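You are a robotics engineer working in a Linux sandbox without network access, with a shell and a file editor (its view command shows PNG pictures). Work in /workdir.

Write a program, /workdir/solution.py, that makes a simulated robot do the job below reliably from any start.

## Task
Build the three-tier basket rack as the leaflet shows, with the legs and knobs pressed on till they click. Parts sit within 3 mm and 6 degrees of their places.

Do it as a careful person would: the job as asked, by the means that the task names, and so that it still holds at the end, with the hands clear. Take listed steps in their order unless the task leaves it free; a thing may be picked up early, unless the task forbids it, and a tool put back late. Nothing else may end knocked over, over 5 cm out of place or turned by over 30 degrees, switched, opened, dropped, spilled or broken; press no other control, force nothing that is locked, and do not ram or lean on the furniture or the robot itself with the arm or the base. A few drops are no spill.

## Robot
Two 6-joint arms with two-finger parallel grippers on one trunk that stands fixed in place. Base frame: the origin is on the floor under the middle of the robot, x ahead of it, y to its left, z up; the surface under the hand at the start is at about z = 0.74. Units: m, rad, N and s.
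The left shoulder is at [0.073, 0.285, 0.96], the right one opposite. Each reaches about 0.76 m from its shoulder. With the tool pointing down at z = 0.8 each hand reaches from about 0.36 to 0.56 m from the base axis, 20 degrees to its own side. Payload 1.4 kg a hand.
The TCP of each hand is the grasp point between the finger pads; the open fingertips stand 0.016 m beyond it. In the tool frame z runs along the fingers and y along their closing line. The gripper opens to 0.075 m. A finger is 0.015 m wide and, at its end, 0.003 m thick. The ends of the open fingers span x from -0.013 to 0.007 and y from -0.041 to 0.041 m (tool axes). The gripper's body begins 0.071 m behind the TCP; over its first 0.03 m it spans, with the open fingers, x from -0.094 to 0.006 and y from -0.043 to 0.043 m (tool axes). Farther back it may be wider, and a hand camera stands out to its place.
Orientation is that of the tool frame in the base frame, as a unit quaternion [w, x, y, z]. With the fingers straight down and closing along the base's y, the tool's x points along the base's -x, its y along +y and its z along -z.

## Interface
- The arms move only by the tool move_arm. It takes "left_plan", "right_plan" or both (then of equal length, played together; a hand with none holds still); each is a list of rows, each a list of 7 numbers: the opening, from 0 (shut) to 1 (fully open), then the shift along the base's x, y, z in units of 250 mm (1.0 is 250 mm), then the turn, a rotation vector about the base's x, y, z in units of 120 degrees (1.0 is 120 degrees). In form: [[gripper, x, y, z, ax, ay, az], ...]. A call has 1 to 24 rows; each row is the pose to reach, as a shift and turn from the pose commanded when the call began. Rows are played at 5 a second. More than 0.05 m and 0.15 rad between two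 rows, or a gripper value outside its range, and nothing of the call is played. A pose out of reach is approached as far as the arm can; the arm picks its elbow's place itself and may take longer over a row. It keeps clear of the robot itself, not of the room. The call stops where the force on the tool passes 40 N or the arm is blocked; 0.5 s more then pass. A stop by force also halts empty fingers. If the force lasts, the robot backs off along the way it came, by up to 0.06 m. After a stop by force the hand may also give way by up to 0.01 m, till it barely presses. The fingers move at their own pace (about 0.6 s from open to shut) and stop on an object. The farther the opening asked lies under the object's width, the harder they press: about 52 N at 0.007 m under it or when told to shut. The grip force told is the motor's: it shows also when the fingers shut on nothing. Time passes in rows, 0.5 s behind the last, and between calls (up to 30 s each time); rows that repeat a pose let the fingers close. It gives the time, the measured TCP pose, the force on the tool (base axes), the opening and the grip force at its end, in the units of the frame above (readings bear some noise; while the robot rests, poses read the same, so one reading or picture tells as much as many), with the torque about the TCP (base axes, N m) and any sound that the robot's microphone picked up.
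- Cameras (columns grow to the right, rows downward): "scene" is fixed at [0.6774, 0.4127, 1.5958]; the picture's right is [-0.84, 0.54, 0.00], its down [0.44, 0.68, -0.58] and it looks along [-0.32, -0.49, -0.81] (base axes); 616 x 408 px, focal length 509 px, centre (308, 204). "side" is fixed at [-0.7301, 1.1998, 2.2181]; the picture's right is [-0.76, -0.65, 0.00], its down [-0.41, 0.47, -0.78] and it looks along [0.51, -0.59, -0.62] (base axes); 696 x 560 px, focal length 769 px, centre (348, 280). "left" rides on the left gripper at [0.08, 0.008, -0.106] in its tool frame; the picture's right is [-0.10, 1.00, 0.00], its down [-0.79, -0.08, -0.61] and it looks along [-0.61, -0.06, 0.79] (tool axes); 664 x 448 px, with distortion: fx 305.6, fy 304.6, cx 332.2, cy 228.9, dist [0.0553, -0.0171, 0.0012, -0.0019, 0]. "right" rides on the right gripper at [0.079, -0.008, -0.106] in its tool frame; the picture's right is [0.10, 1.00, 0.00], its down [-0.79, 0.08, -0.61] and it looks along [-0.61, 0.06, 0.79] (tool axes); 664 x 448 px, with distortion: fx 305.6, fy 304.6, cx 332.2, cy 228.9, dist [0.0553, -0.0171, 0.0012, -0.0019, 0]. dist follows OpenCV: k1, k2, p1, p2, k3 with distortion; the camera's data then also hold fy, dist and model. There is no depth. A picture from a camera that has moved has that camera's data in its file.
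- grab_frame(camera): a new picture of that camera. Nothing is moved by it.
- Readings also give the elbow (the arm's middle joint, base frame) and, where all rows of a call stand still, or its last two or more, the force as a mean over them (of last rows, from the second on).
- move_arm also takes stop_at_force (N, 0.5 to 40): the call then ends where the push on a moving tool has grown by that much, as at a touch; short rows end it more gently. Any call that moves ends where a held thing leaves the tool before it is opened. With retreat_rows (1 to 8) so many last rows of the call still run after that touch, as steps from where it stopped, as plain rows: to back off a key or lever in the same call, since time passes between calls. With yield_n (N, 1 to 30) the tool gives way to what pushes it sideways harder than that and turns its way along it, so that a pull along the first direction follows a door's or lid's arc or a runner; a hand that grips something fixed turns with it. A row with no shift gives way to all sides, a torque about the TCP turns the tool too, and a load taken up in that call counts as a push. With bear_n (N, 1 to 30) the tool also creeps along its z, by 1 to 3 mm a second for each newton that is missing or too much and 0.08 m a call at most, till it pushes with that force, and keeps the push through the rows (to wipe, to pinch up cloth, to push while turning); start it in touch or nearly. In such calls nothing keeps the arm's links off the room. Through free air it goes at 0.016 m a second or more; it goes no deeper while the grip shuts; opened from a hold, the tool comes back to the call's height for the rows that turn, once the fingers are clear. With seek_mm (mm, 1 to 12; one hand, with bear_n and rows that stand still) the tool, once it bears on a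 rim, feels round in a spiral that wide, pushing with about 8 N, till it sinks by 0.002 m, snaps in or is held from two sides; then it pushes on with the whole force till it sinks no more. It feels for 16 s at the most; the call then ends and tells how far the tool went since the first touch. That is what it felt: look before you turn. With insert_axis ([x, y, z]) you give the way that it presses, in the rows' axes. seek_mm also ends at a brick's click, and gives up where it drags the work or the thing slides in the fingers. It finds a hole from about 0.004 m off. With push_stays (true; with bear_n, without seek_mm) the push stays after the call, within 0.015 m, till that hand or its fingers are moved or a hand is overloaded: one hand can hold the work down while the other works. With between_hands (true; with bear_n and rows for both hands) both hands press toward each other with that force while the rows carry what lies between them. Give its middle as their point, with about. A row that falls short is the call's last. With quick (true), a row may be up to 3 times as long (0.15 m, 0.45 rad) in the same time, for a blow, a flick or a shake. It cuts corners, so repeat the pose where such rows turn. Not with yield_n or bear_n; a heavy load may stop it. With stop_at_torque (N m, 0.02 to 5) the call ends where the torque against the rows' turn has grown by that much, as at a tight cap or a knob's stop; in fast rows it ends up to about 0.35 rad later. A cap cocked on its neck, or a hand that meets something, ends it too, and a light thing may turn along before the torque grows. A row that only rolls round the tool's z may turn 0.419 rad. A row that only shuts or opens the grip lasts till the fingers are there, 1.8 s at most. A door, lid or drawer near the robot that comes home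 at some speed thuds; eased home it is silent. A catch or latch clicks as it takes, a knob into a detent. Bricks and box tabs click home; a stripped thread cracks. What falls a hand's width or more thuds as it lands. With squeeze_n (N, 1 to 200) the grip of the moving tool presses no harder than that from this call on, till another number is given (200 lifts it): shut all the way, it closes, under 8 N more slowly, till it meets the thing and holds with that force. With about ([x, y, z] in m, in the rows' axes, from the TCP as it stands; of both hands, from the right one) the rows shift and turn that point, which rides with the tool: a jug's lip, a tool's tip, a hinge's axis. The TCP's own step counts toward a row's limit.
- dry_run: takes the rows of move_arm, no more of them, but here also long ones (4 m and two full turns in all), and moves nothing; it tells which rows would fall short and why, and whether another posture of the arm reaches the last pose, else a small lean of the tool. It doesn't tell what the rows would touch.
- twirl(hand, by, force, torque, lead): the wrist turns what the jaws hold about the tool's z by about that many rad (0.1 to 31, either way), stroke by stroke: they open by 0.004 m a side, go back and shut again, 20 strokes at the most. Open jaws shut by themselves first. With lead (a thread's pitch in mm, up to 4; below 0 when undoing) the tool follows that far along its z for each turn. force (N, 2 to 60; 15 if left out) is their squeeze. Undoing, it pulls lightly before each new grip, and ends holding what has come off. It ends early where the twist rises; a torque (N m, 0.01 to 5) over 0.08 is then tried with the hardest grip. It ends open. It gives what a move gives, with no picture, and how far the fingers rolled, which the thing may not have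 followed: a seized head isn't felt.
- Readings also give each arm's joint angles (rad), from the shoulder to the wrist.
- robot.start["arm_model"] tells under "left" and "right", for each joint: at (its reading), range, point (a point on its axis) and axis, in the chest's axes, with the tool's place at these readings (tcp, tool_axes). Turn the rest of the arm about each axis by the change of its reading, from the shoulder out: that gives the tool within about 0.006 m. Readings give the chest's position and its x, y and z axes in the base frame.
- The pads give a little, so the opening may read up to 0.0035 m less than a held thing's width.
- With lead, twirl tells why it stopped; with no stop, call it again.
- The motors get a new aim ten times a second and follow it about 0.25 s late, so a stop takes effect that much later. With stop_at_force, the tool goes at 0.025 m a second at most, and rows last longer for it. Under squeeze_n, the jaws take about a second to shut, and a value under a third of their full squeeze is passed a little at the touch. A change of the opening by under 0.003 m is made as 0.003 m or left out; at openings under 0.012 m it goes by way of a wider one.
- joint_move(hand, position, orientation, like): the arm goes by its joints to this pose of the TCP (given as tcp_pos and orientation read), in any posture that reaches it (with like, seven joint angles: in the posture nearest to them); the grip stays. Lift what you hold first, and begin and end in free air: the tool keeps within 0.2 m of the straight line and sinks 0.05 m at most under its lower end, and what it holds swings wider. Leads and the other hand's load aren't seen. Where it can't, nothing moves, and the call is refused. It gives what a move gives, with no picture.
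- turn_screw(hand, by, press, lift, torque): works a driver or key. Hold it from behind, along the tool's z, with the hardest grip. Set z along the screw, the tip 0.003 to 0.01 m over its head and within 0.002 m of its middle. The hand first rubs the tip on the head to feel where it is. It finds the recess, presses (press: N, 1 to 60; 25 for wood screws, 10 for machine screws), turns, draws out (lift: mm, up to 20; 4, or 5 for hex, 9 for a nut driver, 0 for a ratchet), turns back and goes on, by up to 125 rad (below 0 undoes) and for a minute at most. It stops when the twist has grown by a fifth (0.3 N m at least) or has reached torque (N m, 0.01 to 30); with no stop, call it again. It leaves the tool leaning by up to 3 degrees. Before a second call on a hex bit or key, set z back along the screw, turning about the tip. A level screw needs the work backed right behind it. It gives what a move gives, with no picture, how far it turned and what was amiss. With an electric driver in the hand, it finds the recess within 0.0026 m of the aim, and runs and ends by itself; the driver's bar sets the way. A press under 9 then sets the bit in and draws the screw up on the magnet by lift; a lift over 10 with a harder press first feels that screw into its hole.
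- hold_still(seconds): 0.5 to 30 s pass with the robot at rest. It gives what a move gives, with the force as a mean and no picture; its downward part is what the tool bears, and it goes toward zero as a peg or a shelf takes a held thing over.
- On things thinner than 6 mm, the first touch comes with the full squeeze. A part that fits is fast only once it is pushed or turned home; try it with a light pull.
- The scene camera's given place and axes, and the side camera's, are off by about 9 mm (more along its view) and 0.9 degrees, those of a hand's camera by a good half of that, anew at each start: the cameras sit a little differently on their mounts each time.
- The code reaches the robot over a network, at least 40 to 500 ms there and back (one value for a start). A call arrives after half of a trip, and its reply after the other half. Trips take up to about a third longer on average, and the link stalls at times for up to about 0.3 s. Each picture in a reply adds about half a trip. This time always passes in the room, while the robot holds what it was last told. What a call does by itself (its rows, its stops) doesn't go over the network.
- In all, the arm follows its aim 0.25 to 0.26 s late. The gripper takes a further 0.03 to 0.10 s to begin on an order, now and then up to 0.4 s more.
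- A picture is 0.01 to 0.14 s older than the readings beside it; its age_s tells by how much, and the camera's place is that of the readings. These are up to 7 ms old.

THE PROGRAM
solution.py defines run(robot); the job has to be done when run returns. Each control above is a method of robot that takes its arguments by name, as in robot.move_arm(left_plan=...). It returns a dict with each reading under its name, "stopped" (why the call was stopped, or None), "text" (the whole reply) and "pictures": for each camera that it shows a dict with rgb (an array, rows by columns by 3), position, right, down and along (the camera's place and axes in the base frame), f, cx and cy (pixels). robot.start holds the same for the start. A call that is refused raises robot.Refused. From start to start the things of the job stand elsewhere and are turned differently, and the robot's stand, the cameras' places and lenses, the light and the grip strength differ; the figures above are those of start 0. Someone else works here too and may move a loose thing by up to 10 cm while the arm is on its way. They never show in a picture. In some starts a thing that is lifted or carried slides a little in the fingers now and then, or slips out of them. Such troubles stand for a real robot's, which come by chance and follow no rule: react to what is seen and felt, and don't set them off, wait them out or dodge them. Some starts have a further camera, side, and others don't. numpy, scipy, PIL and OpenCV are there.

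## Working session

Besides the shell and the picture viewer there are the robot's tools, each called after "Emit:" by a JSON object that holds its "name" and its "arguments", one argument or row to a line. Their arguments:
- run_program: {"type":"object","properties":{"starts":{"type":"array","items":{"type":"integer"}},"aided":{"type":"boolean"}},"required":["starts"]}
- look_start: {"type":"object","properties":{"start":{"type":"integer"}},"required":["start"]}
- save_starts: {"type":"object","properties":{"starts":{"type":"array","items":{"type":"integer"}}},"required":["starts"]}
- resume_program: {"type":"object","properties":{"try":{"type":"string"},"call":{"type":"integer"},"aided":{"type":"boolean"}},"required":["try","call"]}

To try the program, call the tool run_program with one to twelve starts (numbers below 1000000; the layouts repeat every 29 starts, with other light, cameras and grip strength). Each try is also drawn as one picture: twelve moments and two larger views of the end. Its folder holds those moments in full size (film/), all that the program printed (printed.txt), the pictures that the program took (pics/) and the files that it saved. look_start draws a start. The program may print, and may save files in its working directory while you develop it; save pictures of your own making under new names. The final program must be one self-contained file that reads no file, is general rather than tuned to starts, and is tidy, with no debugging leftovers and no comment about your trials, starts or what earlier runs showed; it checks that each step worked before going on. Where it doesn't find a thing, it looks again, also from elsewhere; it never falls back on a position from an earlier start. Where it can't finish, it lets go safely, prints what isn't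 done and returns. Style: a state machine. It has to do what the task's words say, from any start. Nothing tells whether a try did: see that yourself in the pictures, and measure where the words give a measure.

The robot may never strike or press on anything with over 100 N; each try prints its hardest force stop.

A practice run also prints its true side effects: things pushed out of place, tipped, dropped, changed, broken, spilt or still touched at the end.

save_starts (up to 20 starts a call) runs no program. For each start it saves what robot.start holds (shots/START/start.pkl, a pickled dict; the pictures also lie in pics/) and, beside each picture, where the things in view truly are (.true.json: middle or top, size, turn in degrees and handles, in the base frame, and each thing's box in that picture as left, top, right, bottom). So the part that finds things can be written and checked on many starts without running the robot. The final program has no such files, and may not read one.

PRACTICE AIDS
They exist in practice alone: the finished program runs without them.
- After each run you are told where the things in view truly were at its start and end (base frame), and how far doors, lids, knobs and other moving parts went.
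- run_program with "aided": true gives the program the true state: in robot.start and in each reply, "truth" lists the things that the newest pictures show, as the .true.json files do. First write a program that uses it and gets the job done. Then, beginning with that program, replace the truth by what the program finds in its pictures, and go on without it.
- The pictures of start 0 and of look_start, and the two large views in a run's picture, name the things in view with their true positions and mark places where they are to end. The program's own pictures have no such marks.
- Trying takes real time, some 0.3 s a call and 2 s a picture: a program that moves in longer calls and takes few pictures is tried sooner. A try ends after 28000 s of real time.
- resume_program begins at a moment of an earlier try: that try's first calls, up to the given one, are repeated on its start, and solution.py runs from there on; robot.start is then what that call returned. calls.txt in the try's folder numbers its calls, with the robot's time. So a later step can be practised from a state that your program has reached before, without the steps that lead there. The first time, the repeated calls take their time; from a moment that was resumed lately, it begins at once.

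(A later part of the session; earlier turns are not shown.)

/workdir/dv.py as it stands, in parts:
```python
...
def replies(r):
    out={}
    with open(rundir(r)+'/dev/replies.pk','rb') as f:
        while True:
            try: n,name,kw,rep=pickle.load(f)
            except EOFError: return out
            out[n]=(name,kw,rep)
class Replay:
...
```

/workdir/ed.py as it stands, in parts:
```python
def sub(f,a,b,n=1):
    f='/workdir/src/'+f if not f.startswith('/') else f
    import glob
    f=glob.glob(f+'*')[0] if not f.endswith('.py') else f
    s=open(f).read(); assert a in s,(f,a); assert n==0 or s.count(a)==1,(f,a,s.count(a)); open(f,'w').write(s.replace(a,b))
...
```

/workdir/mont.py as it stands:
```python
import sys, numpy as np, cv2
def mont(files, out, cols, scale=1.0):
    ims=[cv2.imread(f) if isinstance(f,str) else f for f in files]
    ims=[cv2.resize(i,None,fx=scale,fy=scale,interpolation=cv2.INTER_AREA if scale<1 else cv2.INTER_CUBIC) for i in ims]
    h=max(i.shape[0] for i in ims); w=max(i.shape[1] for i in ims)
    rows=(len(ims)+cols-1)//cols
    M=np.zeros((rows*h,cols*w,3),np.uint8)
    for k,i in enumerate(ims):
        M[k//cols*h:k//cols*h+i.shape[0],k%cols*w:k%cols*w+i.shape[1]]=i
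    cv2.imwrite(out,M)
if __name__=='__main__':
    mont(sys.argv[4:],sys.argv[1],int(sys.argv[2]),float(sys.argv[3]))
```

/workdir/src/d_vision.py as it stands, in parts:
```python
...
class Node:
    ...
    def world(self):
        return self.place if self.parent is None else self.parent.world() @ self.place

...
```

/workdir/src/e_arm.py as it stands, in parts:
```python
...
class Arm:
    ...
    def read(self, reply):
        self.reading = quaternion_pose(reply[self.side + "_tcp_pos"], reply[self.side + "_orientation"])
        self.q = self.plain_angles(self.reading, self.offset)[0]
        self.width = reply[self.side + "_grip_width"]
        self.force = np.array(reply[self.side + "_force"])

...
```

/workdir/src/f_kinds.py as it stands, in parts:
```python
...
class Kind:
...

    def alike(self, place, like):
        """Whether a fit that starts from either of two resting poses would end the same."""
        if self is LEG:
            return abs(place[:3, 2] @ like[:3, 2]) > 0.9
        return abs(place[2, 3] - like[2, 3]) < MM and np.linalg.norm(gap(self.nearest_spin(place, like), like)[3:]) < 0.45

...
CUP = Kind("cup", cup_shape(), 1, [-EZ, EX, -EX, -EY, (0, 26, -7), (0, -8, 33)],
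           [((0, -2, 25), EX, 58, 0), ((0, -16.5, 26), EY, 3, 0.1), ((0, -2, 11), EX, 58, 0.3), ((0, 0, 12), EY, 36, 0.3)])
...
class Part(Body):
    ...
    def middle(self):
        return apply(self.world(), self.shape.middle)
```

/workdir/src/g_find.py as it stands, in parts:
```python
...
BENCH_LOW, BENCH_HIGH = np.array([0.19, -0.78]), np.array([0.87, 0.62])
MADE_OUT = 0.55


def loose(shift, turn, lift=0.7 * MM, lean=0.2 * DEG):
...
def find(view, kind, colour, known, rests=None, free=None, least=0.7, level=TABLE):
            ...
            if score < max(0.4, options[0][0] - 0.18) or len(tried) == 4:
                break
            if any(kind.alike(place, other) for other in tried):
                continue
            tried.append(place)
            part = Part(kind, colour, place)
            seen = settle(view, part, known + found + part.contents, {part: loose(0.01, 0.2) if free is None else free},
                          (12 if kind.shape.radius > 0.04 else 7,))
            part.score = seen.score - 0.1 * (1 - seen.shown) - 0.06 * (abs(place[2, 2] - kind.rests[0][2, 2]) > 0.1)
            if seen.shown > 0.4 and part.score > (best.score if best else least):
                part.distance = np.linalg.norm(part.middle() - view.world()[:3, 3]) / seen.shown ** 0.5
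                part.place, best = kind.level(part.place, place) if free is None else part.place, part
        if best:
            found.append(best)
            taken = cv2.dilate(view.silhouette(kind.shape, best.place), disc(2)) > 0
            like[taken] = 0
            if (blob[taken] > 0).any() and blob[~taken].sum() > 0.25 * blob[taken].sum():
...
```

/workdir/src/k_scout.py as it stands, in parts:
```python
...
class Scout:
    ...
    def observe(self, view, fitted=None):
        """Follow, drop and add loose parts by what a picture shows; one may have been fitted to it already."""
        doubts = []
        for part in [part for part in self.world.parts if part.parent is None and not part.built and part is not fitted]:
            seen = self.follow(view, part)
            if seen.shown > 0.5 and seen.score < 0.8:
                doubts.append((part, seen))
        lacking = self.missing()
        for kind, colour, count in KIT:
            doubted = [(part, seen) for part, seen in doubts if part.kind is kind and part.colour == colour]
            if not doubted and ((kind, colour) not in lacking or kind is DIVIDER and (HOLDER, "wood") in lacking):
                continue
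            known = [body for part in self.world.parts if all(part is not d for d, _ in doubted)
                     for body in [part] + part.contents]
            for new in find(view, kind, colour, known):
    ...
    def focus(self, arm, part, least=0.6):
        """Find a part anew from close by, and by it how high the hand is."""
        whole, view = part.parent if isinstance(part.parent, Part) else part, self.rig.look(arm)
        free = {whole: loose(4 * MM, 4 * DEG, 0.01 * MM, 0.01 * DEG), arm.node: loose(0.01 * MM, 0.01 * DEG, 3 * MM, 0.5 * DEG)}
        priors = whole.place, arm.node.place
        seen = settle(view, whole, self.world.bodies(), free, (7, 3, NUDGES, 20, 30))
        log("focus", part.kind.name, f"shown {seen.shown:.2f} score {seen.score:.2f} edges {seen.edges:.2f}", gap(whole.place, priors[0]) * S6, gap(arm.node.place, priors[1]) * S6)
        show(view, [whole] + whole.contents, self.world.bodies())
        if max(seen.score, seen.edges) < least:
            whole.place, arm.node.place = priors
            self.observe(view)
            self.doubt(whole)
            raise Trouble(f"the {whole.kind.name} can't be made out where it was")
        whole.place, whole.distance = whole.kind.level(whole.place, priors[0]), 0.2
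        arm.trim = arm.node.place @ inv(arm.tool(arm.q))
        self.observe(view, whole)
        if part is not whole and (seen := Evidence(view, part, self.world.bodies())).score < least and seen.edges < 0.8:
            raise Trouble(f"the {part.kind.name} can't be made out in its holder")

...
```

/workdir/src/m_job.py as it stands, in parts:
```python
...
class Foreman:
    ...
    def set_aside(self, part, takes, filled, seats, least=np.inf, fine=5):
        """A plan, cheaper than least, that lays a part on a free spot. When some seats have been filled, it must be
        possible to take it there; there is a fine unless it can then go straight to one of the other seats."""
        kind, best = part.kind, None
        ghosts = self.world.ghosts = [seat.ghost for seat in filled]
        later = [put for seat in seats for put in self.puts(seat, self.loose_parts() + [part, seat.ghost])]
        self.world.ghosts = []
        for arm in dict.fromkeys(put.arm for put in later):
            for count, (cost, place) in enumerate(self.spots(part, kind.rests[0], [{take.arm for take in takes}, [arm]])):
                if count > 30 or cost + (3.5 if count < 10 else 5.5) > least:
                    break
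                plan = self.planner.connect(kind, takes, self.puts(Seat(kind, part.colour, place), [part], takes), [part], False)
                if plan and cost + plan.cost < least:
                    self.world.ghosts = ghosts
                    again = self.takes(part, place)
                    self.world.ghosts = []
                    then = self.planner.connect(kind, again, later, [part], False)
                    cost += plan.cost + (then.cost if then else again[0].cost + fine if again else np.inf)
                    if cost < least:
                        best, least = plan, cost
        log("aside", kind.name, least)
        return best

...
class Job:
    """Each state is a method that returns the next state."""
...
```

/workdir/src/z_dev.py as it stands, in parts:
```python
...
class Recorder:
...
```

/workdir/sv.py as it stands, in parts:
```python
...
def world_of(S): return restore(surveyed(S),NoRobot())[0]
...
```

```bash
cd /workdir; cat sv.py; cat dv.py; cat src/z_dev.py; ls runs | tr '\n' ' '
```

```text
exec(open('dv.py').read())
import json
def surveyed(S):
    for run in ('022','021','020','019'):
        d=f'/workdir/runs/{run}_start{S}'
        if os.path.isdir(d):
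            fs=sorted(glob.glob(d+'/dev/s*_take.pk'))
            if fs:
                n=os.path.basename(fs[0])[:5]; f=d+f'/dev/{n}_decide.pk'
            else: f=sorted(glob.glob(d+'/dev/s*_decide.pk'))[-1]
            return f
class NoRobot:
    start={}
def world_of(S): return restore(surveyed(S),NoRobot())[0]
def truth(S):
    out=[]
    for f in glob.glob(f'/workdir/shots/{S}/pics/*.true.json'):
        for t in json.load(open(f))['things']:
            if not any(t['name']==o['name'] and np.allclose(t['centre'],o['centre'],atol=2e-3) for o in out): out.append(t)
    return out
NAMES={'rack basket':'basket','basket divider':'divider','cutlery cup':'cup','rack leg':'leg','rack knob':'knob'}
def true_world(S):
    """surveyed world with legs put right by truth and false parts dropped"""
    job=world_of(S); W=job.world; T=truth(S)
    W.parts=[p for p in W.parts if p.trust()>=SURE or p.kind is HOLDER or (p.kind is KNOB and p.middle()[1]<0.3) or (p.kind is LEG and p.middle()[0]<0.76 and p.middle()[1]<0.5)]
    legs=[t for t in T if t['name']=='rack leg']
    if len(legs)==8:
        W.parts=[p for p in W.parts if p.kind is not LEG]
        for t in legs:
            rest=LEG.rests[0]; y0=math.atan2(rest[1,2],rest[0,2])
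            W.parts.append(Part(LEG,'white',flat_pose(*t['centre'][:2],TABLE,t['yaw']*DEG-y0)@rest))
    knobs=sorted((p for p in W.parts if p.kind is KNOB),key=lambda p:-p.trust())
    W.parts=[p for p in W.parts if p not in knobs[4:]]
    for p in W.parts: p.credits=1.0
    return job
import pickle,glob,time,os,sys
for f in sorted(glob.glob('/workdir/src/[a-w]_*.py'))+['/workdir/src/z_dev.py']: exec(compile(open(f).read(),f,'exec'))
sys.path.insert(0,'/workdir')
from mont import mont
def rundir(r): return sorted(glob.glob(f'/workdir/runs/{r}*'),key=len)[0]
def replies(r):
    out={}
    with open(rundir(r)+'/dev/replies.pk','rb') as f:
        while True:
            try: n,name,kw,rep=pickle.load(f)
            except EOFError: return out
            out[n]=(name,kw,rep)
class Replay:
    def __init__(s,r):
        s.rep=replies(r); s.start=pickle.load(open(rundir(r)+'/dev/start.pk','rb')); s.Refused=Exception
    def __getattr__(s,name):
        def call(**kw):
            if DEV['calls'] not in s.rep: raise SystemExit('replay over')
            n,k,rep=s.rep[DEV['calls']]
            if n!=name or (name=='grab_frame' and k!=kw): raise SystemExit(f'replay diverged at {DEV["calls"]}: {n} vs {name}')
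            return dict(rep,pictures={c:dict(p,rgb=cv2.imdecode(p['rgb'],1)) for c,p in rep['pictures'].items()})
        return call
def load(r,call,name='*'):
    os.makedirs('/workdir/tmp/d',exist_ok=True)
    f=sorted(glob.glob(rundir(r)+f'/dev/s{call:04d}_{name}.pk'),key=os.path.getmtime)[0]
    return restore(f,Recorder(Replay(r)))
def scatter(pts,xr,yr,title='',size=(330,230)):
    im=np.full((size[1],size[0],3),255,np.uint8); P=lambda x,y:(int((x-xr[0])/(xr[1]-xr[0])*size[0]),int((yr[1]-y)/(yr[1]-yr[0])*size[1]))
    for y in np.linspace(*yr,7)[1:-1]: cv2.line(im,P(xr[0],y),P(xr[1],y),(225,225,225),1); cv2.putText(im,f'{y:.3g}',P(xr[0],y),0,.35,(0,0,0),1)
    for x in np.linspace(*xr,5)[1:-1]: cv2.putText(im,f'{x:.2g}',(P(x,0)[0],size[1]-3),0,.35,(0,0,0),1)
    C=dict(r=(0,0,255),b=(255,0,0),g=(0,160,0),y=(0,200,220),k=(0,0,0))
    for x,y,c,m in pts: cv2.drawMarker(im,P(x,y),C[c],cv2.MARKER_DIAMOND if m else cv2.MARKER_TILTED_CROSS,6,1)
    cv2.putText(im,title,(40,12),0,.4,(0,0,0),1); cv2.rectangle(im,(0,0),(size[0]-1,size[1]-1),(0,0,0),1); return im
def pic(r,call,R={}):
    if r not in R: R.clear(); R[r]=replies(r)
    return cv2.imdecode(list(R[r][call][2]['pictures'].values())[0]['rgb'],1)[...,::-1].copy()
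def topmap(job,extra=(),k=5):
    W=job.world; h=np.logical_and.accumulate(W.unknown,2).sum(2)
    im=np.full(h.shape+(3,),255,np.uint8); im[W.cleanness<=0]=(200,230,255); im[h>0]=np.stack([200-h*9]*3,-1)[h>0]
    im=cv2.resize(im[::-1,::-1],None,fx=k,fy=k,interpolation=cv2.INTER_NEAREST)
    P=lambda p:np.stack([(BENCH_HIGH[1]-p[...,1])/CELL*k+k/2,(BENCH_HIGH[0]-p[...,0])/CELL*k+k/2],-1).astype(np.int32)
    C=dict(green=(0,160,0),yellow=(0,200,230),red=(0,0,220),blue=(255,0,0),white=(255,0,255),black=(0,0,0),wood=(40,90,150))
    for b in W.bodies(): cv2.polylines(im,[cv2.convexHull(P(apply(b.world(),b.shape.corners)))],True,C[b.colour],1)
    cv2.polylines(im,[cv2.convexHull(P(apply(job.foreman.site.world(),BASKET.shape.corners)))],True,(255,255,0),1)
    for a in W.arms: cv2.circle(im,tuple(int(v) for v in P(a.foot)),int(.6/CELL*k),(200,200,0),1)
    cv2.line(im,tuple(int(v) for v in P(np.array([W.near,1]))),tuple(int(v) for v in P(np.array([W.near,-1]))),(0,128,0),1)
    for p in extra: cv2.circle(im,tuple(int(v) for v in P(np.asarray(p))),2,(0,0,255),-1)
    return im
import re
def events(pat,runs):
    out=[]
    for d in sorted(glob.glob(f'/workdir/runs/{runs}')):
        for l in open(d+'/log.txt'):
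            if re.search(pat,l): out.append((os.path.basename(d),int(l[1:].split()[0]),l.strip()))
    return out
_RC={}
class CachedReplay(Replay):
    def __init__(s,r):
        if r not in _RC: _RC.clear(); _RC[r]=Replay(r)
        s.__dict__.update(_RC[r].__dict__)
def rerun(r,call,quiet=True):
    """run again the state that was active at this call; returns job, last view, exception"""
    fs=[f for f in sorted(glob.glob(rundir(r)+'/dev/s[0-9]*.pk'),key=lambda f:(os.path.basename(f)[:5],os.path.getmtime(f))) if int(os.path.basename(f)[1:5])<call]
    job,state=restore(fs[-1],Recorder(CachedReplay(r))); views=[]; look=job.rig.look
    def spy(arm):
        v=look(arm); v.fixed=v.world(); views.append(v); return v
    job.rig.look=spy; import io; DEV['log']=io.StringIO() if quiet else None; err=None
    try: state()
    except (Trouble,SystemExit) as e: err=e
    job.text=DEV['log'].getvalue() if quiet else ''; DEV['log']=None
    return job,views,err
def crop(v,bodies,centre,others=(),half=60,size=200,text=''):
    u=v.project(apply(inv(v.world()),centre)); s=size/2/half
    M=np.array([[s,0,size/2-s*u[0]],[0,s,size/2-s*u[1]]]); im=cv2.warpAffine(v.rgb[...,::-1].astype(np.uint8),M,(size,size),flags=cv2.INTER_CUBIC)
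    for b in bodies:
        for p in v.outline(b,list(others))[1][::2]: cv2.circle(im,tuple(int(x*16) for x in M@[*p,1]),9,(255,0,255),-1,cv2.LINE_AA,4)
    cv2.putText(im,text,(2,11),0,.38,(0,0,255),1,cv2.LINE_AA); return im
def sheet(ims,cols=6,path='/workdir/tmp/a.png'):
    ims=list(ims)+[np.zeros_like(ims[0])]*(-len(ims)%cols)
    cv2.imwrite(path,np.vstack([np.hstack(ims[k:k+cols]) for k in range(0,len(ims),cols)]))


# ---------------------------------------------------------------- DEV
import pickle, gzip, os, time, sys, traceback, glob
np.set_printoptions(precision=2, suppress=True, linewidth=170)
S6 = np.array([1e3] * 3 + [57.3] * 3)
DEV = dict(calls=0, t0=time.time(), log=None, replies=[], simt=0.0, shown=0)


def log(*a):
    line = f"[{DEV['calls']} {DEV['simt']:.0f}s {time.process_time():.0f}c] " + " ".join(str(x) for x in a)
    if DEV["log"]:
        DEV["log"].write(line + "\n"); DEV["log"].flush()
    else:
        print(line)


def describe(plan):
    def one(s):
        return f"{s.arm.side[0]} c{s.cost:.1f} at{s.tool[:3,3]*1e3//1} tilt{angle_between(-EZ,s.tool[:3,2])/DEG:.0f}"
    g = plan.take.grasp
    if not plan.put:
        t = plan.take
        return log("PLAN RAKE", t.at.kind.name, t.at.middle()[:2] * 1e3 // 1, one(t), f"roll{t.q[5]/DEG:.0f} pull{np.linalg.norm(t.tools[2]-t.tools[1])*1e3:.0f} beyond{np.linalg.norm((apply(t.tool,EZ*.014)-t.at.middle())[:2])*1e3:.0f}")
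    log("PLAN", plan.take.at.colour, plan.take.at.kind.name, one(plan.take), "->", "pass " + one(plan.give) + " " + one(plan.receive) + " ->" if plan.give else "",
        "SEAT" if plan.put.at.parent else "spot", one(plan.put), "grasp", g.tool[:3, 3] * 1e3 // 1, g.tool[:3, 2])


def drawn(v, bodies, s=1.5, others=()):
    im = cv2.resize(v.rgb[..., ::-1].astype(np.uint8), None, fx=s, fy=s, interpolation=cv2.INTER_CUBIC)
    for b in bodies:
        P, u, n, o = v.outline(b, list(bodies) + list(others))
        for p, k in zip(u, o):
            cv2.circle(im, (int(((p[0] + .5) * s - .5) * 16), int(((p[1] + .5) * s - .5) * 16)), 11, (255, 0, 255) if k else (255, 255, 0), -1, cv2.LINE_AA, 4)
    return im


def show(view, bodies, others=()):
    if DEV.get("dir"):
        DEV["shown"] += 1
        cv2.imwrite(f"{DEV['dir']}/v{DEV['calls']:04d}_{DEV['shown']}.jpg", drawn(view, bodies, 1.5, others))


def constants():
    out = {"TRUNK": TRUNK, "PALM": PALM}
    for k in (BASKET, DIVIDER, LEG, KNOB, CUP, HOLDER):
        out["K" + k.name] = k; out["S" + k.name] = k.shape
    return out


class Saver(pickle.Pickler):
    def persistent_id(self, obj):
        if isinstance(obj, Recorder): return "robot"
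        if isinstance(obj, type) and obj.__module__ == Node.__module__: return "T" + obj.__name__
        if isinstance(obj, Grasp):
            for k in (BASKET, DIVIDER, LEG, KNOB, CUP):
                if any(obj is g for g in k.grasps): return ("G", k.name, obj.tool.tobytes(), obj.width)
        if isinstance(obj, (Kind, Shape)):
            return next(n for n, c in constants().items() if c is obj)
        return None


class Loader(pickle.Unpickler):
    def persistent_load(self, pid):
        if pid == "robot": return self.robot
        if isinstance(pid, tuple):
            tool = np.frombuffer(pid[2]).reshape(4, 4).copy()
            return next((g for g in constants()["K" + pid[1]].grasps if np.allclose(g.tool, tool, atol=1e-6)), Grasp(tool, pid[3], 0))
        if pid[0] == "T" and pid != "TRUNK": return globals()[pid[1:]]
        return constants()[pid]


def checkpoint(job, state):
    log("STATE", state.__name__)
    if DEV.get("dir"):
        field, job.world.field = job.world.field, None
        pairs, job.mover.planner.pairs = job.mover.planner.pairs, {}
        with gzip.open(f"{DEV['dir']}/s{DEV['calls']:04d}_{state.__name__}.pk", "wb", 1) as f:
            Saver(f).dump((job, state.__name__, RANDOM.bit_generator.state, DEV["calls"]))
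        job.world.field, job.mover.planner.pairs = field, pairs


def restore(path, robot):
    loader = Loader(gzip.open(path)); loader.robot = robot
    job, name, RANDOM.bit_generator.state, DEV["calls"] = loader.load()
    for k, v in dict(stuck=[], reserved=[], costs={}).items(): job.foreman.__dict__.setdefault(k, v)
    for p in job.world.bodies(): p.__dict__.setdefault('moves', 0)
    return job, getattr(job, name)


class Recorder:
    def __init__(self, robot):
        self.robot, self.start = robot, robot.start
        self.Refused = getattr(robot, "Refused", Exception)

    def __getattr__(self, name):
        def call(**kw):
            DEV["calls"] += 1
            reply = getattr(self.robot, name)(**kw)
            DEV["simt"] = reply.get("time", DEV["simt"])
            if DEV.get("dir"):
                with open(f"{DEV['dir']}/replies.pk", "ab") as f:
                    light = dict(reply, pictures={c: dict(p, rgb=cv2.imencode(".png", p["rgb"], [cv2.IMWRITE_PNG_COMPRESSION, 1])[1]) for c, p in (reply.get("pictures") or {}).items()})
                    pickle.dump((DEV["calls"], name, kw, light), f)
            if name != "grab_frame":
                odd = [l for l in reply["text"].split("\n") if l.strip() and not l.startswith(("left_", "right_", "time", "chest", "left ", "right "))]
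                if odd: log("  TEXT", " | ".join(odd)[:400])
            return reply
        return call


def run(robot):
    os.makedirs("dev", exist_ok=True)
    DEV["dir"] = "dev"; DEV["log"] = open("log.txt", "w")
    rec = Recorder(robot)
    pickle.dump(robot.start, open("dev/start.pk", "wb"))
    global print
    say = print
    print = lambda *a: (log("PRINT", *a), say(*a))
    try:
        if RESUME:
            job, state = restore(RESUME, rec)
            state = getattr(job, RESUME_STATE) if RESUME_STATE else state
        else:
            job = Job(rec); state = job.survey
        job.run(state)
    except SystemExit:
        pass
    except Exception:
        log(traceback.format_exc()); say(traceback.format_exc()[-600:])
    say("calls", DEV["calls"], "sim", DEV["simt"], "cpu", round(time.process_time()), "real", round(time.time() - DEV["t0"]))
003_start0 004_start1 004_start2 004_start3 004_start4 005_start13 005_start20 005_start4 005_start7 006_start7 007_start0 008_start0 009_start0 010_start0 011_start0 011_start17 011_start20 011_start24 012_start0 013_start0 014_start0 014_start11 014_start17 014_start3 015_start17 016_start17 017_start0 018_start0 019_start0 019_start11 019_start12 019_start17 019_start3 019_start5 019_start8 019_start9 020_start1 020_start10 020_start13 020_start14 020_start2 020_start4 020_start6 020_start7 021_start15 021_start16 021_start18 021_start19 021_start20 021_start21 021_start22 022_start23 022_start24 022_start25 022_start26 022_start27 022_start28 023_start17 023_start18 023_start20 023_start23 023_start24 023_start3 023_start5 023_start8 
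```

```bash
cd /workdir; cat sim.py; cat ed.py; cat lg.sh; cat build.py
```

```text
exec(open('sv.py').read())
import io
SR=np.random.default_rng(0)
def draw(self,arm,path,opening,shake):
    arm.q=np.array(path[-1]); arm.aim=arm.q-arm.sag
    if opening is not None and not arm.held: arm.opening=arm.width=min(opening,OPEN)
    arm.update(); ST['len']+=length_of(path)
Rig.draw=draw
def grip(self,arm,opening): arm.opening=arm.width=opening
Rig.grip=grip
def push(self,arm,q,point,force,shake=0): self.clicks+=np.linalg.norm(force)>10
Rig.push=push
Rig.look=lambda self,arm:None
_close=Hands.close
def close(self,arm,part,grasp,place):
    self.rig.grip=lambda a,o: setattr(a,'width',grasp.width); _close(self,arm,part,grasp,place); del self.rig.grip
Hands.close=close
Hands.find_held=lambda s,v,a:True
Hands.sight=lambda s,a,seat=None,held=True:None
Hands.peek=lambda s,a,seat:None
Hands.check=lambda s,a,p,seat:True
Scout.focus=lambda s,a,p,l=0:None
def search(s):
    for p in s.world.parts: p.credits=1
Scout.search=search
Scout.observe=lambda s,v,f=None:None
class OK: edges=score=shown=1
locate=lambda *a:OK
_rake=Hands.rake
def rake(self,stroke):
    part=stroke.at; _rake(self,stroke)
    d=(stroke.tools[2]-stroke.tools[1])[:3,3]*SR.uniform(0.5,0.9)
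    m=part.middle(); part.place=pose(m+d)@flat_pose(0,0,0,SR.normal(0,0.2))@pose(-m)@part.place; part.credits=1; self.world.parts.append(part)
Hands.rake=rake
ST={}
def perturb(job,n):
    W=job.world
    for _ in range(n):
        p=job.foreman.loose_parts()[SR.integers(len(job.foreman.loose_parts()))]; old=p.place
        for _ in range(100):
            a=SR.uniform(0,6.28); m=apply(old,p.shape.middle); p.place=pose(m+SR.uniform(.03,.1)*np.array([math.cos(a),math.sin(a),0]))@flat_pose(0,0,0,SR.normal(0,0.5))@pose(-m)@old
            pts=apply(p.place,floor_points(p.kind))
            if W.bare(pts).all() and pts[:,0].min()>W.near and min(np.linalg.norm((p.middle()-a.foot)[:2]) for a in W.arms)<.69 and all(cdist(pts[:,:2],apply(o.world(),floor_points(o.kind))[:,:2]).min()>.014 for o in W.parts if o is not p): break
        else: p.place=old
def simulate(S,seed=0,verbose=False):
    global SR,print
    job=true_world(S); SR=np.random.default_rng(seed+S); job.looks=0; job.troubles=job.detours=0
    if seed: perturb(job,4)
    RANDOM.bit_generator.state=np.random.default_rng(seed).bit_generator.state
    ST.update(len=0); out=io.StringIO(); DEV['log']=out; t0=time.process_time()
    say=print; print=lambda *a: log('PRINT',*a)
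    import signal
    def late(*a): raise TimeoutError
    signal.signal(signal.SIGALRM,late); signal.alarm(int(os.environ.get('CAP',270)))
    try: job.run(job.decide)
    except Exception: log('CRASH',traceback.format_exc())
    signal.alarm(0); print=say; L=out.getvalue().split('\n'); open(f'tmp/sim_{S}_{seed}.txt','w').write(out.getvalue())
    P=[l for l in L if ' PLAN ' in l]; pr=[l.split('PRINT ')[1] for l in L if 'PRINT' in l]
    mx=max([float(x[1:]) for l in P if 'SEAT' in l for x in l.split('SEAT')[1].split()[1:2]]+[0])
    print(S,seed,'site',job.foreman.site.place[:2,3],'aside',sum(' spot ' in l for l in P)-1,'rake',sum('RAKE' in l for l in P),'pass',sum('pass' in l for l in P),'maxput',mx,f'cpu {time.process_time()-t0:.0f}','CRASH'*('CRASH' in out.getvalue()),[p[:60] for p in dict.fromkeys(pr) if p!='The rack is built.'],flush=True)
    return job
if __name__=='__main__':
    for S in eval(sys.argv[1]): simulate(S,int(sys.argv[2]) if len(sys.argv)>2 else 0)
def sub(f,a,b,n=1):
    f='/workdir/src/'+f if not f.startswith('/') else f
    import glob
    f=glob.glob(f+'*')[0] if not f.endswith('.py') else f
    s=open(f).read(); assert a in s,(f,a); assert n==0 or s.count(a)==1,(f,a,s.count(a)); open(f,'w').write(s.replace(a,b))
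def between(f,a,b,new):
    import glob
    f=glob.glob('/workdir/src/'+f+'*')[0]
    s=open(f).read(); assert s.count(a)==1,(f,a,s.count(a)); i=s.index(a); j=s.index(b,i+1) if b else len(s); open(f,'w').write(s[:i]+new+s[j:])
#!/bin/bash
# lg.sh RUN [from-call] [to-call]
awk -v a=${2:-0} -v b=${3:-99999} '{n=substr($1,2)+0} n>=a && n<=b' runs/$1*/log.txt | grep -v "  sag \|STATE \|blocking \[\]" | sed 's/array//g; s/  */ /g; s/\[ /[/g; s/ [0-9]*c\]/]/' | cut -c1-${W:-190}
import glob,sys,re
args=sys.argv[1:]
src=''.join(open(f).read() for f in sorted(glob.glob('/workdir/src/[a-w]_*.py')))
if args and args[0]=='final':
    import ast
    drop=set()
    for n in ast.walk(ast.parse(src)):
        if isinstance(n,ast.Expr) and isinstance(n.value,ast.Call) and getattr(n.value.func,'id','') in('log','show','describe','checkpoint'):
            drop|=set(range(n.lineno,n.end_lineno+1))
    src=''.join(l for k,l in enumerate(src.splitlines(True),1) if k not in drop and not l.rstrip().endswith('# DEV'))
    src=re.sub(r'\n{4,}','\n\n\n',src)
else:
    resume=None
    if args: resume=sorted(glob.glob(f'/workdir/runs/{args[0]}*/dev/s{int(args[1]):04d}_*.pk'),key=lambda f:__import__('os').path.getmtime(f))[0]
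    src+=open('/workdir/src/z_dev.py').read()+f'\nRESUME={resume!r}\nRESUME_STATE={(args[2] if len(args)>2 else None)!r}\n'
    for f in sorted(glob.glob('/workdir/src/x_*.py')): src+=open(f).read()
    print(resume)
compile(src,'solution.py','exec')
open('/workdir/solution.py','w').write(src)
```

```bash
cd /workdir; cat > tmp/e.py <<'E'
from ed import *
sub('f_','''    def alike(self, place, like):''','''    def tipped(self, place):
        """Whether a pose is of any but the usual rest."""
        return abs(place[2, 2] - self.rests[0][2, 2]) > 0.1

    def alike(self, place, like):''')
sub('g_','0.06 * (abs(place[2, 2] - kind.rests[0][2, 2]) > 0.1)','UNUSUAL * kind.tipped(place)')
sub('g_','MADE_OUT = 0.55\n','MADE_OUT = 0.55\nUNUSUAL = 0.09\n')
sub('k_','''            if seen.shown > 0.5 and seen.score < 0.8:
''','''            seen.score -= UNUSUAL * part.kind.tipped(part.place)
            if seen.shown > 0.5 and seen.score < 0.8:
''')
sub('k_','self.observe(view, whole)','self.observe(view, whole if seen.score > 0.75 or whole.kind is not CUP else None)')
sub('m_','if count > 30 or cost','if count > (30 if best else 150) or cost')
E
python3 tmp/e.py; cat > tmp/t.py <<'E'
exec(open('sv.py').read())
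r='020_start10'
R=replies(r)
job=world_of(10)
print([(p.middle(),p.place[2,2],p.credits) for p in job.world.parts if p.kind is CUP])
job=Job(Recorder(Replay(r))) if 0 else None
E
python3 tmp/t.py; sed -n 1,140p src/c_parts.py
```

```text
[(array([0.33, 0.  , 0.76]), np.float64(1.0), np.float64(0.6910293734294416)), (array([0.67, 0.11, 0.76]), np.float64(1.1102230246251565e-16), np.float64(0.8675394646500415))]


# ---------------------------------------------------------------- the parts

TABLE = 0.74
HOLED = ("green", "yellow", "red", "blue", "black")
COLOURS = {  # tests on light, blueness, redness, and on the first two against the bench nearby
    "green": lambda light, blue, red, lift, tint: [(0.15 * np.clip(light + 0.6, 0, 0.4) - red - 0.16) / 0.1,
                                                   (0.2 - blue - red * 0.2) / 0.1],
    "red": lambda light, blue, red, lift, tint: [(red - 0.45) / 0.15],
    "yellow": lambda light, blue, red, lift, tint: [(-blue - 0.5) / 0.2, (0.42 - red) / 0.08, (red + 0.1) / 0.08,
                                                    (-blue - 2.6 * red) / 0.1],
    "blue": lambda light, blue, red, lift, tint: [(blue - 0.45) / 0.15],
    "wood": lambda light, blue, red, lift, tint: [(-blue - 0.13) / 0.06, (red - 0.07) / 0.04, (0.5 - red) / 0.08,
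                                                  (blue + 3.2 * red) / 0.08, (-blue - 0.6 * red) / 0.08],
    "black": lambda light, blue, red, lift, tint: [(2.4 * np.clip(blue, 0, 0.25) - light - 0.85) / 0.2, (blue + 0.24) / 0.08,
                                                   (0.5 - blue) / 0.1, (0.21 - np.abs(red + 0.03)) / 0.06],
    "white": lambda light, blue, red, lift, tint: [(tint - 0.032) / 0.02 + lift / 0.16, (0.16 - blue) / 0.03,
                                                   (0.085 - np.abs(red)) / 0.03, (light + 0.55) / 0.15,
                                                   (tint + 0.04) / 0.03],
    "dark": lambda light, blue, red, lift, tint: [(-lift - 0.4) / 0.15],
    "bench": lambda light, blue, red, lift, tint: [(0.04 - np.abs(tint)) / 0.015, (0.05 - np.abs(red)) / 0.02,
                                                   (light + 0.7) / 0.15],
}


def basket_shape(post=10.9, deck=41.5, stud=5.4, top=53.6, wx=94.55, wy=64.55, wall=3.1, rim=41.9, floor=5.9):
    s = Shape(2.5)
    for i in (-1, 1):
        for j in (-1, 1):
            s.cylinder(i * 90, j * 60, (0, deck), post)
            s.cylinder(i * 90, j * 60, (deck, top - 1.2), stud)
            s.cylinder(i * 90, j * 60, (top - 1.2, top), stud - 1.2, (False, True))
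        s.box((-90, 90), (i * wy, i * (wy - wall)), (1.8, rim))
        s.box((i * wx, i * (wx - wall)), (-60, 60), (1.8, rim))
        s.box((-5, 5), (i * 56, i * 62), (floor, 39), edges=False)
    s.box((wall - wx, wx - wall), (wall - wy, wy - wall), (1.8, floor))
    return s.finish()


def leg_shape(radius=10.0, body=59.7, stud=5.5, top=71.7, bevel=1.2):
    s = Shape(1.5)
    s.cylinder(0, 0, (0, body), radius)
    s.cylinder(0, 0, (body, top - bevel), stud, (True, False))
    s.circle(0, 0, 0, 7.2)
    s.cylinder(0, 0, (top - bevel, top), stud - bevel, (False, True))
    return s.finish()


def knob_shape(radius=10.68, side=16.0, top=24.0):
    s = Shape(1.0)
    s.cylinder(0, 0, (0, side), radius, (True, False))
    s.dome(side, radius, top - side)
    return s.finish()


def divider_shape(half=60.6, thick=1.5, top=34.0, tab=46.0, tab_foot=22.0, tab_top=16.0):
    s = Shape(2.0)
    s.box((-half, half), (-thick, thick), (0, top), edges=False)
    grip = [(-tab_foot, top), (tab_foot, top), (tab_top, tab), (-tab_top, tab)]
    s.prism(*[[(x, y, z) for x, z in grip] for y in (-thick, thick)], edges=False)
    side = [(half, 0), (half, top), (tab_foot, top), (tab_top, tab)]
    outline = side + [(-x, z) for x, z in side[::-1]]
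    for k, (x, z) in enumerate(outline):
        for y in (-thick, thick):
            s.line((x, y, z), (outline[k - 1][0], y, outline[k - 1][1]))
        s.line((x, -thick, z), (x, thick, z))
    return s.finish()


def holder_shape(half=67.8, wide=50.0, base=7.6, pitch=36.0, pocket=6.9, top=21.7, length=66.5):
    s = Shape(2.5)
    s.box((-half, half), (-wide, wide), (0, base))
    for y in (-pitch, 0, pitch):
        s.box((-length, length), (y - pocket, y + pocket), (base, top))
    return s.finish()


def cup_shape(half=29.0, deep=18.0, wall=3.0, rim=36.8, top=44.6, reach=25.1, lip=3.0, low=25.8, under=41.6):
    s = Shape(2.0)
    s.box((-half, half), (-deep, wall - deep), (0, rim), edges=False)
    s.box((-half, half), (deep - wall, deep), (0, top), edges=False)
    for i in (-1, 1):
        s.box((i * half, i * (half - wall)), (-deep, deep), (0, rim), edges=False)
    s.box((-half, half), (-deep, deep), (0, wall), edges=False)
    s.box((-half, half), (deep - wall, reach), (under, top), edges=False)
    s.box((-half, half), (reach - lip, reach), (low, top), edges=False)
    side = [(-deep, rim), (-deep, 0), (deep, 0), (deep, under), (reach - lip, under), (reach - lip, low), (reach, low),
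            (reach, top), (deep - wall, top), (deep - wall, rim)]
    for k, (y, z) in enumerate(side):
        for x in (-half, half):
            s.line((x, y, z), (x, *side[k - 1]))
        s.line((-half, y, z), (half, y, z)) if k < 9 else None
    inner = half - wall
    s.line((-inner, wall - deep, rim), (inner, wall - deep, rim))
    for x in (-inner, inner):
        s.line((x, wall - deep, rim), (x, deep - wall, rim))
    return s.finish()


# z, back, front, inner and outer face of a finger whose pad lies at y = 0 (tool axes, mm)
FINGER = np.array([(-62, -78.0, 7.7, 4.1, 26.2), (-50, -65.0, 7.56, 2.9, 21.28), (-40, -54.0, 7.45, 1.95, 17.18),
                   (-30, -43.25, 7.34, 1.0, 13.09), (-20, -32.65, 7.23, 0, 8.99), (-13, -28.15, 7.15, 0, 6.24),
                   (-5, -23.05, 7.07, 0, 4.84), (3, -17.75, 6.98, 0, 3.5), (10, -11.35, 6.9, 0, 2.31),
                   (13.6, -8.2, 6.75, 0, 1.7)])


def finger_shape(side):
    s = Shape(1.0)
    cuts = [[(x, side * y, z) for x, y in ((back, inner), (back, outer), (front, outer), (front, inner))]
            for z, back, front, inner, outer in FINGER]
    for k, (near, far) in enumerate(zip(cuts, cuts[1:])):
        s.prism(near, far, edges=False)
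        if 0 < k < 8:
            s.line(near[2], far[2])
        if k > 3:
            s.line(near[0], far[0])
    s.line(cuts[-1][2], cuts[-1][3])
    return s.finish()


def palm_shape():
    s = Shape()
    for y in range(-52, 52, 13):
        s.box((-92, 9), (y, y + 13), (-100, -62), edges=False)
    return s.finish()


def trunk_shape():
    s = Shape(50)
    s.box((-130, 170), (-440, 440), (760, 835), edges=False)
    s.cylinder(-50, 0, (830, 1600), 55)
    for side in (-1, 1):
        s.cylinder(60, side * 300, (830, 1000), 55)
    return s.finish()


FINGERS = {side: finger_shape(side) for side in (-1, 1)}
PALM = palm_shape()
TRUNK = trunk_shape()
```

```bash
cd /workdir; python3 build.py; (nohup sh -c 'while true; do echo "$(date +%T) $(free -m | awk "/Mem/{print \$3,\$7}") $(ps -eo rss,cmd | grep -i python | grep -v grep | awk "{n++; s+=\$1; if(\$1>m)m=\$1} END{print n, s/1024, m/1024}")"; sleep 60; done' > tmp/mem.txt 2>&1 &) ; sleep 1; cat tmp/mem.txt
```

```text
None
09:46:21 394 3589 1 19.6562 19.6562
```

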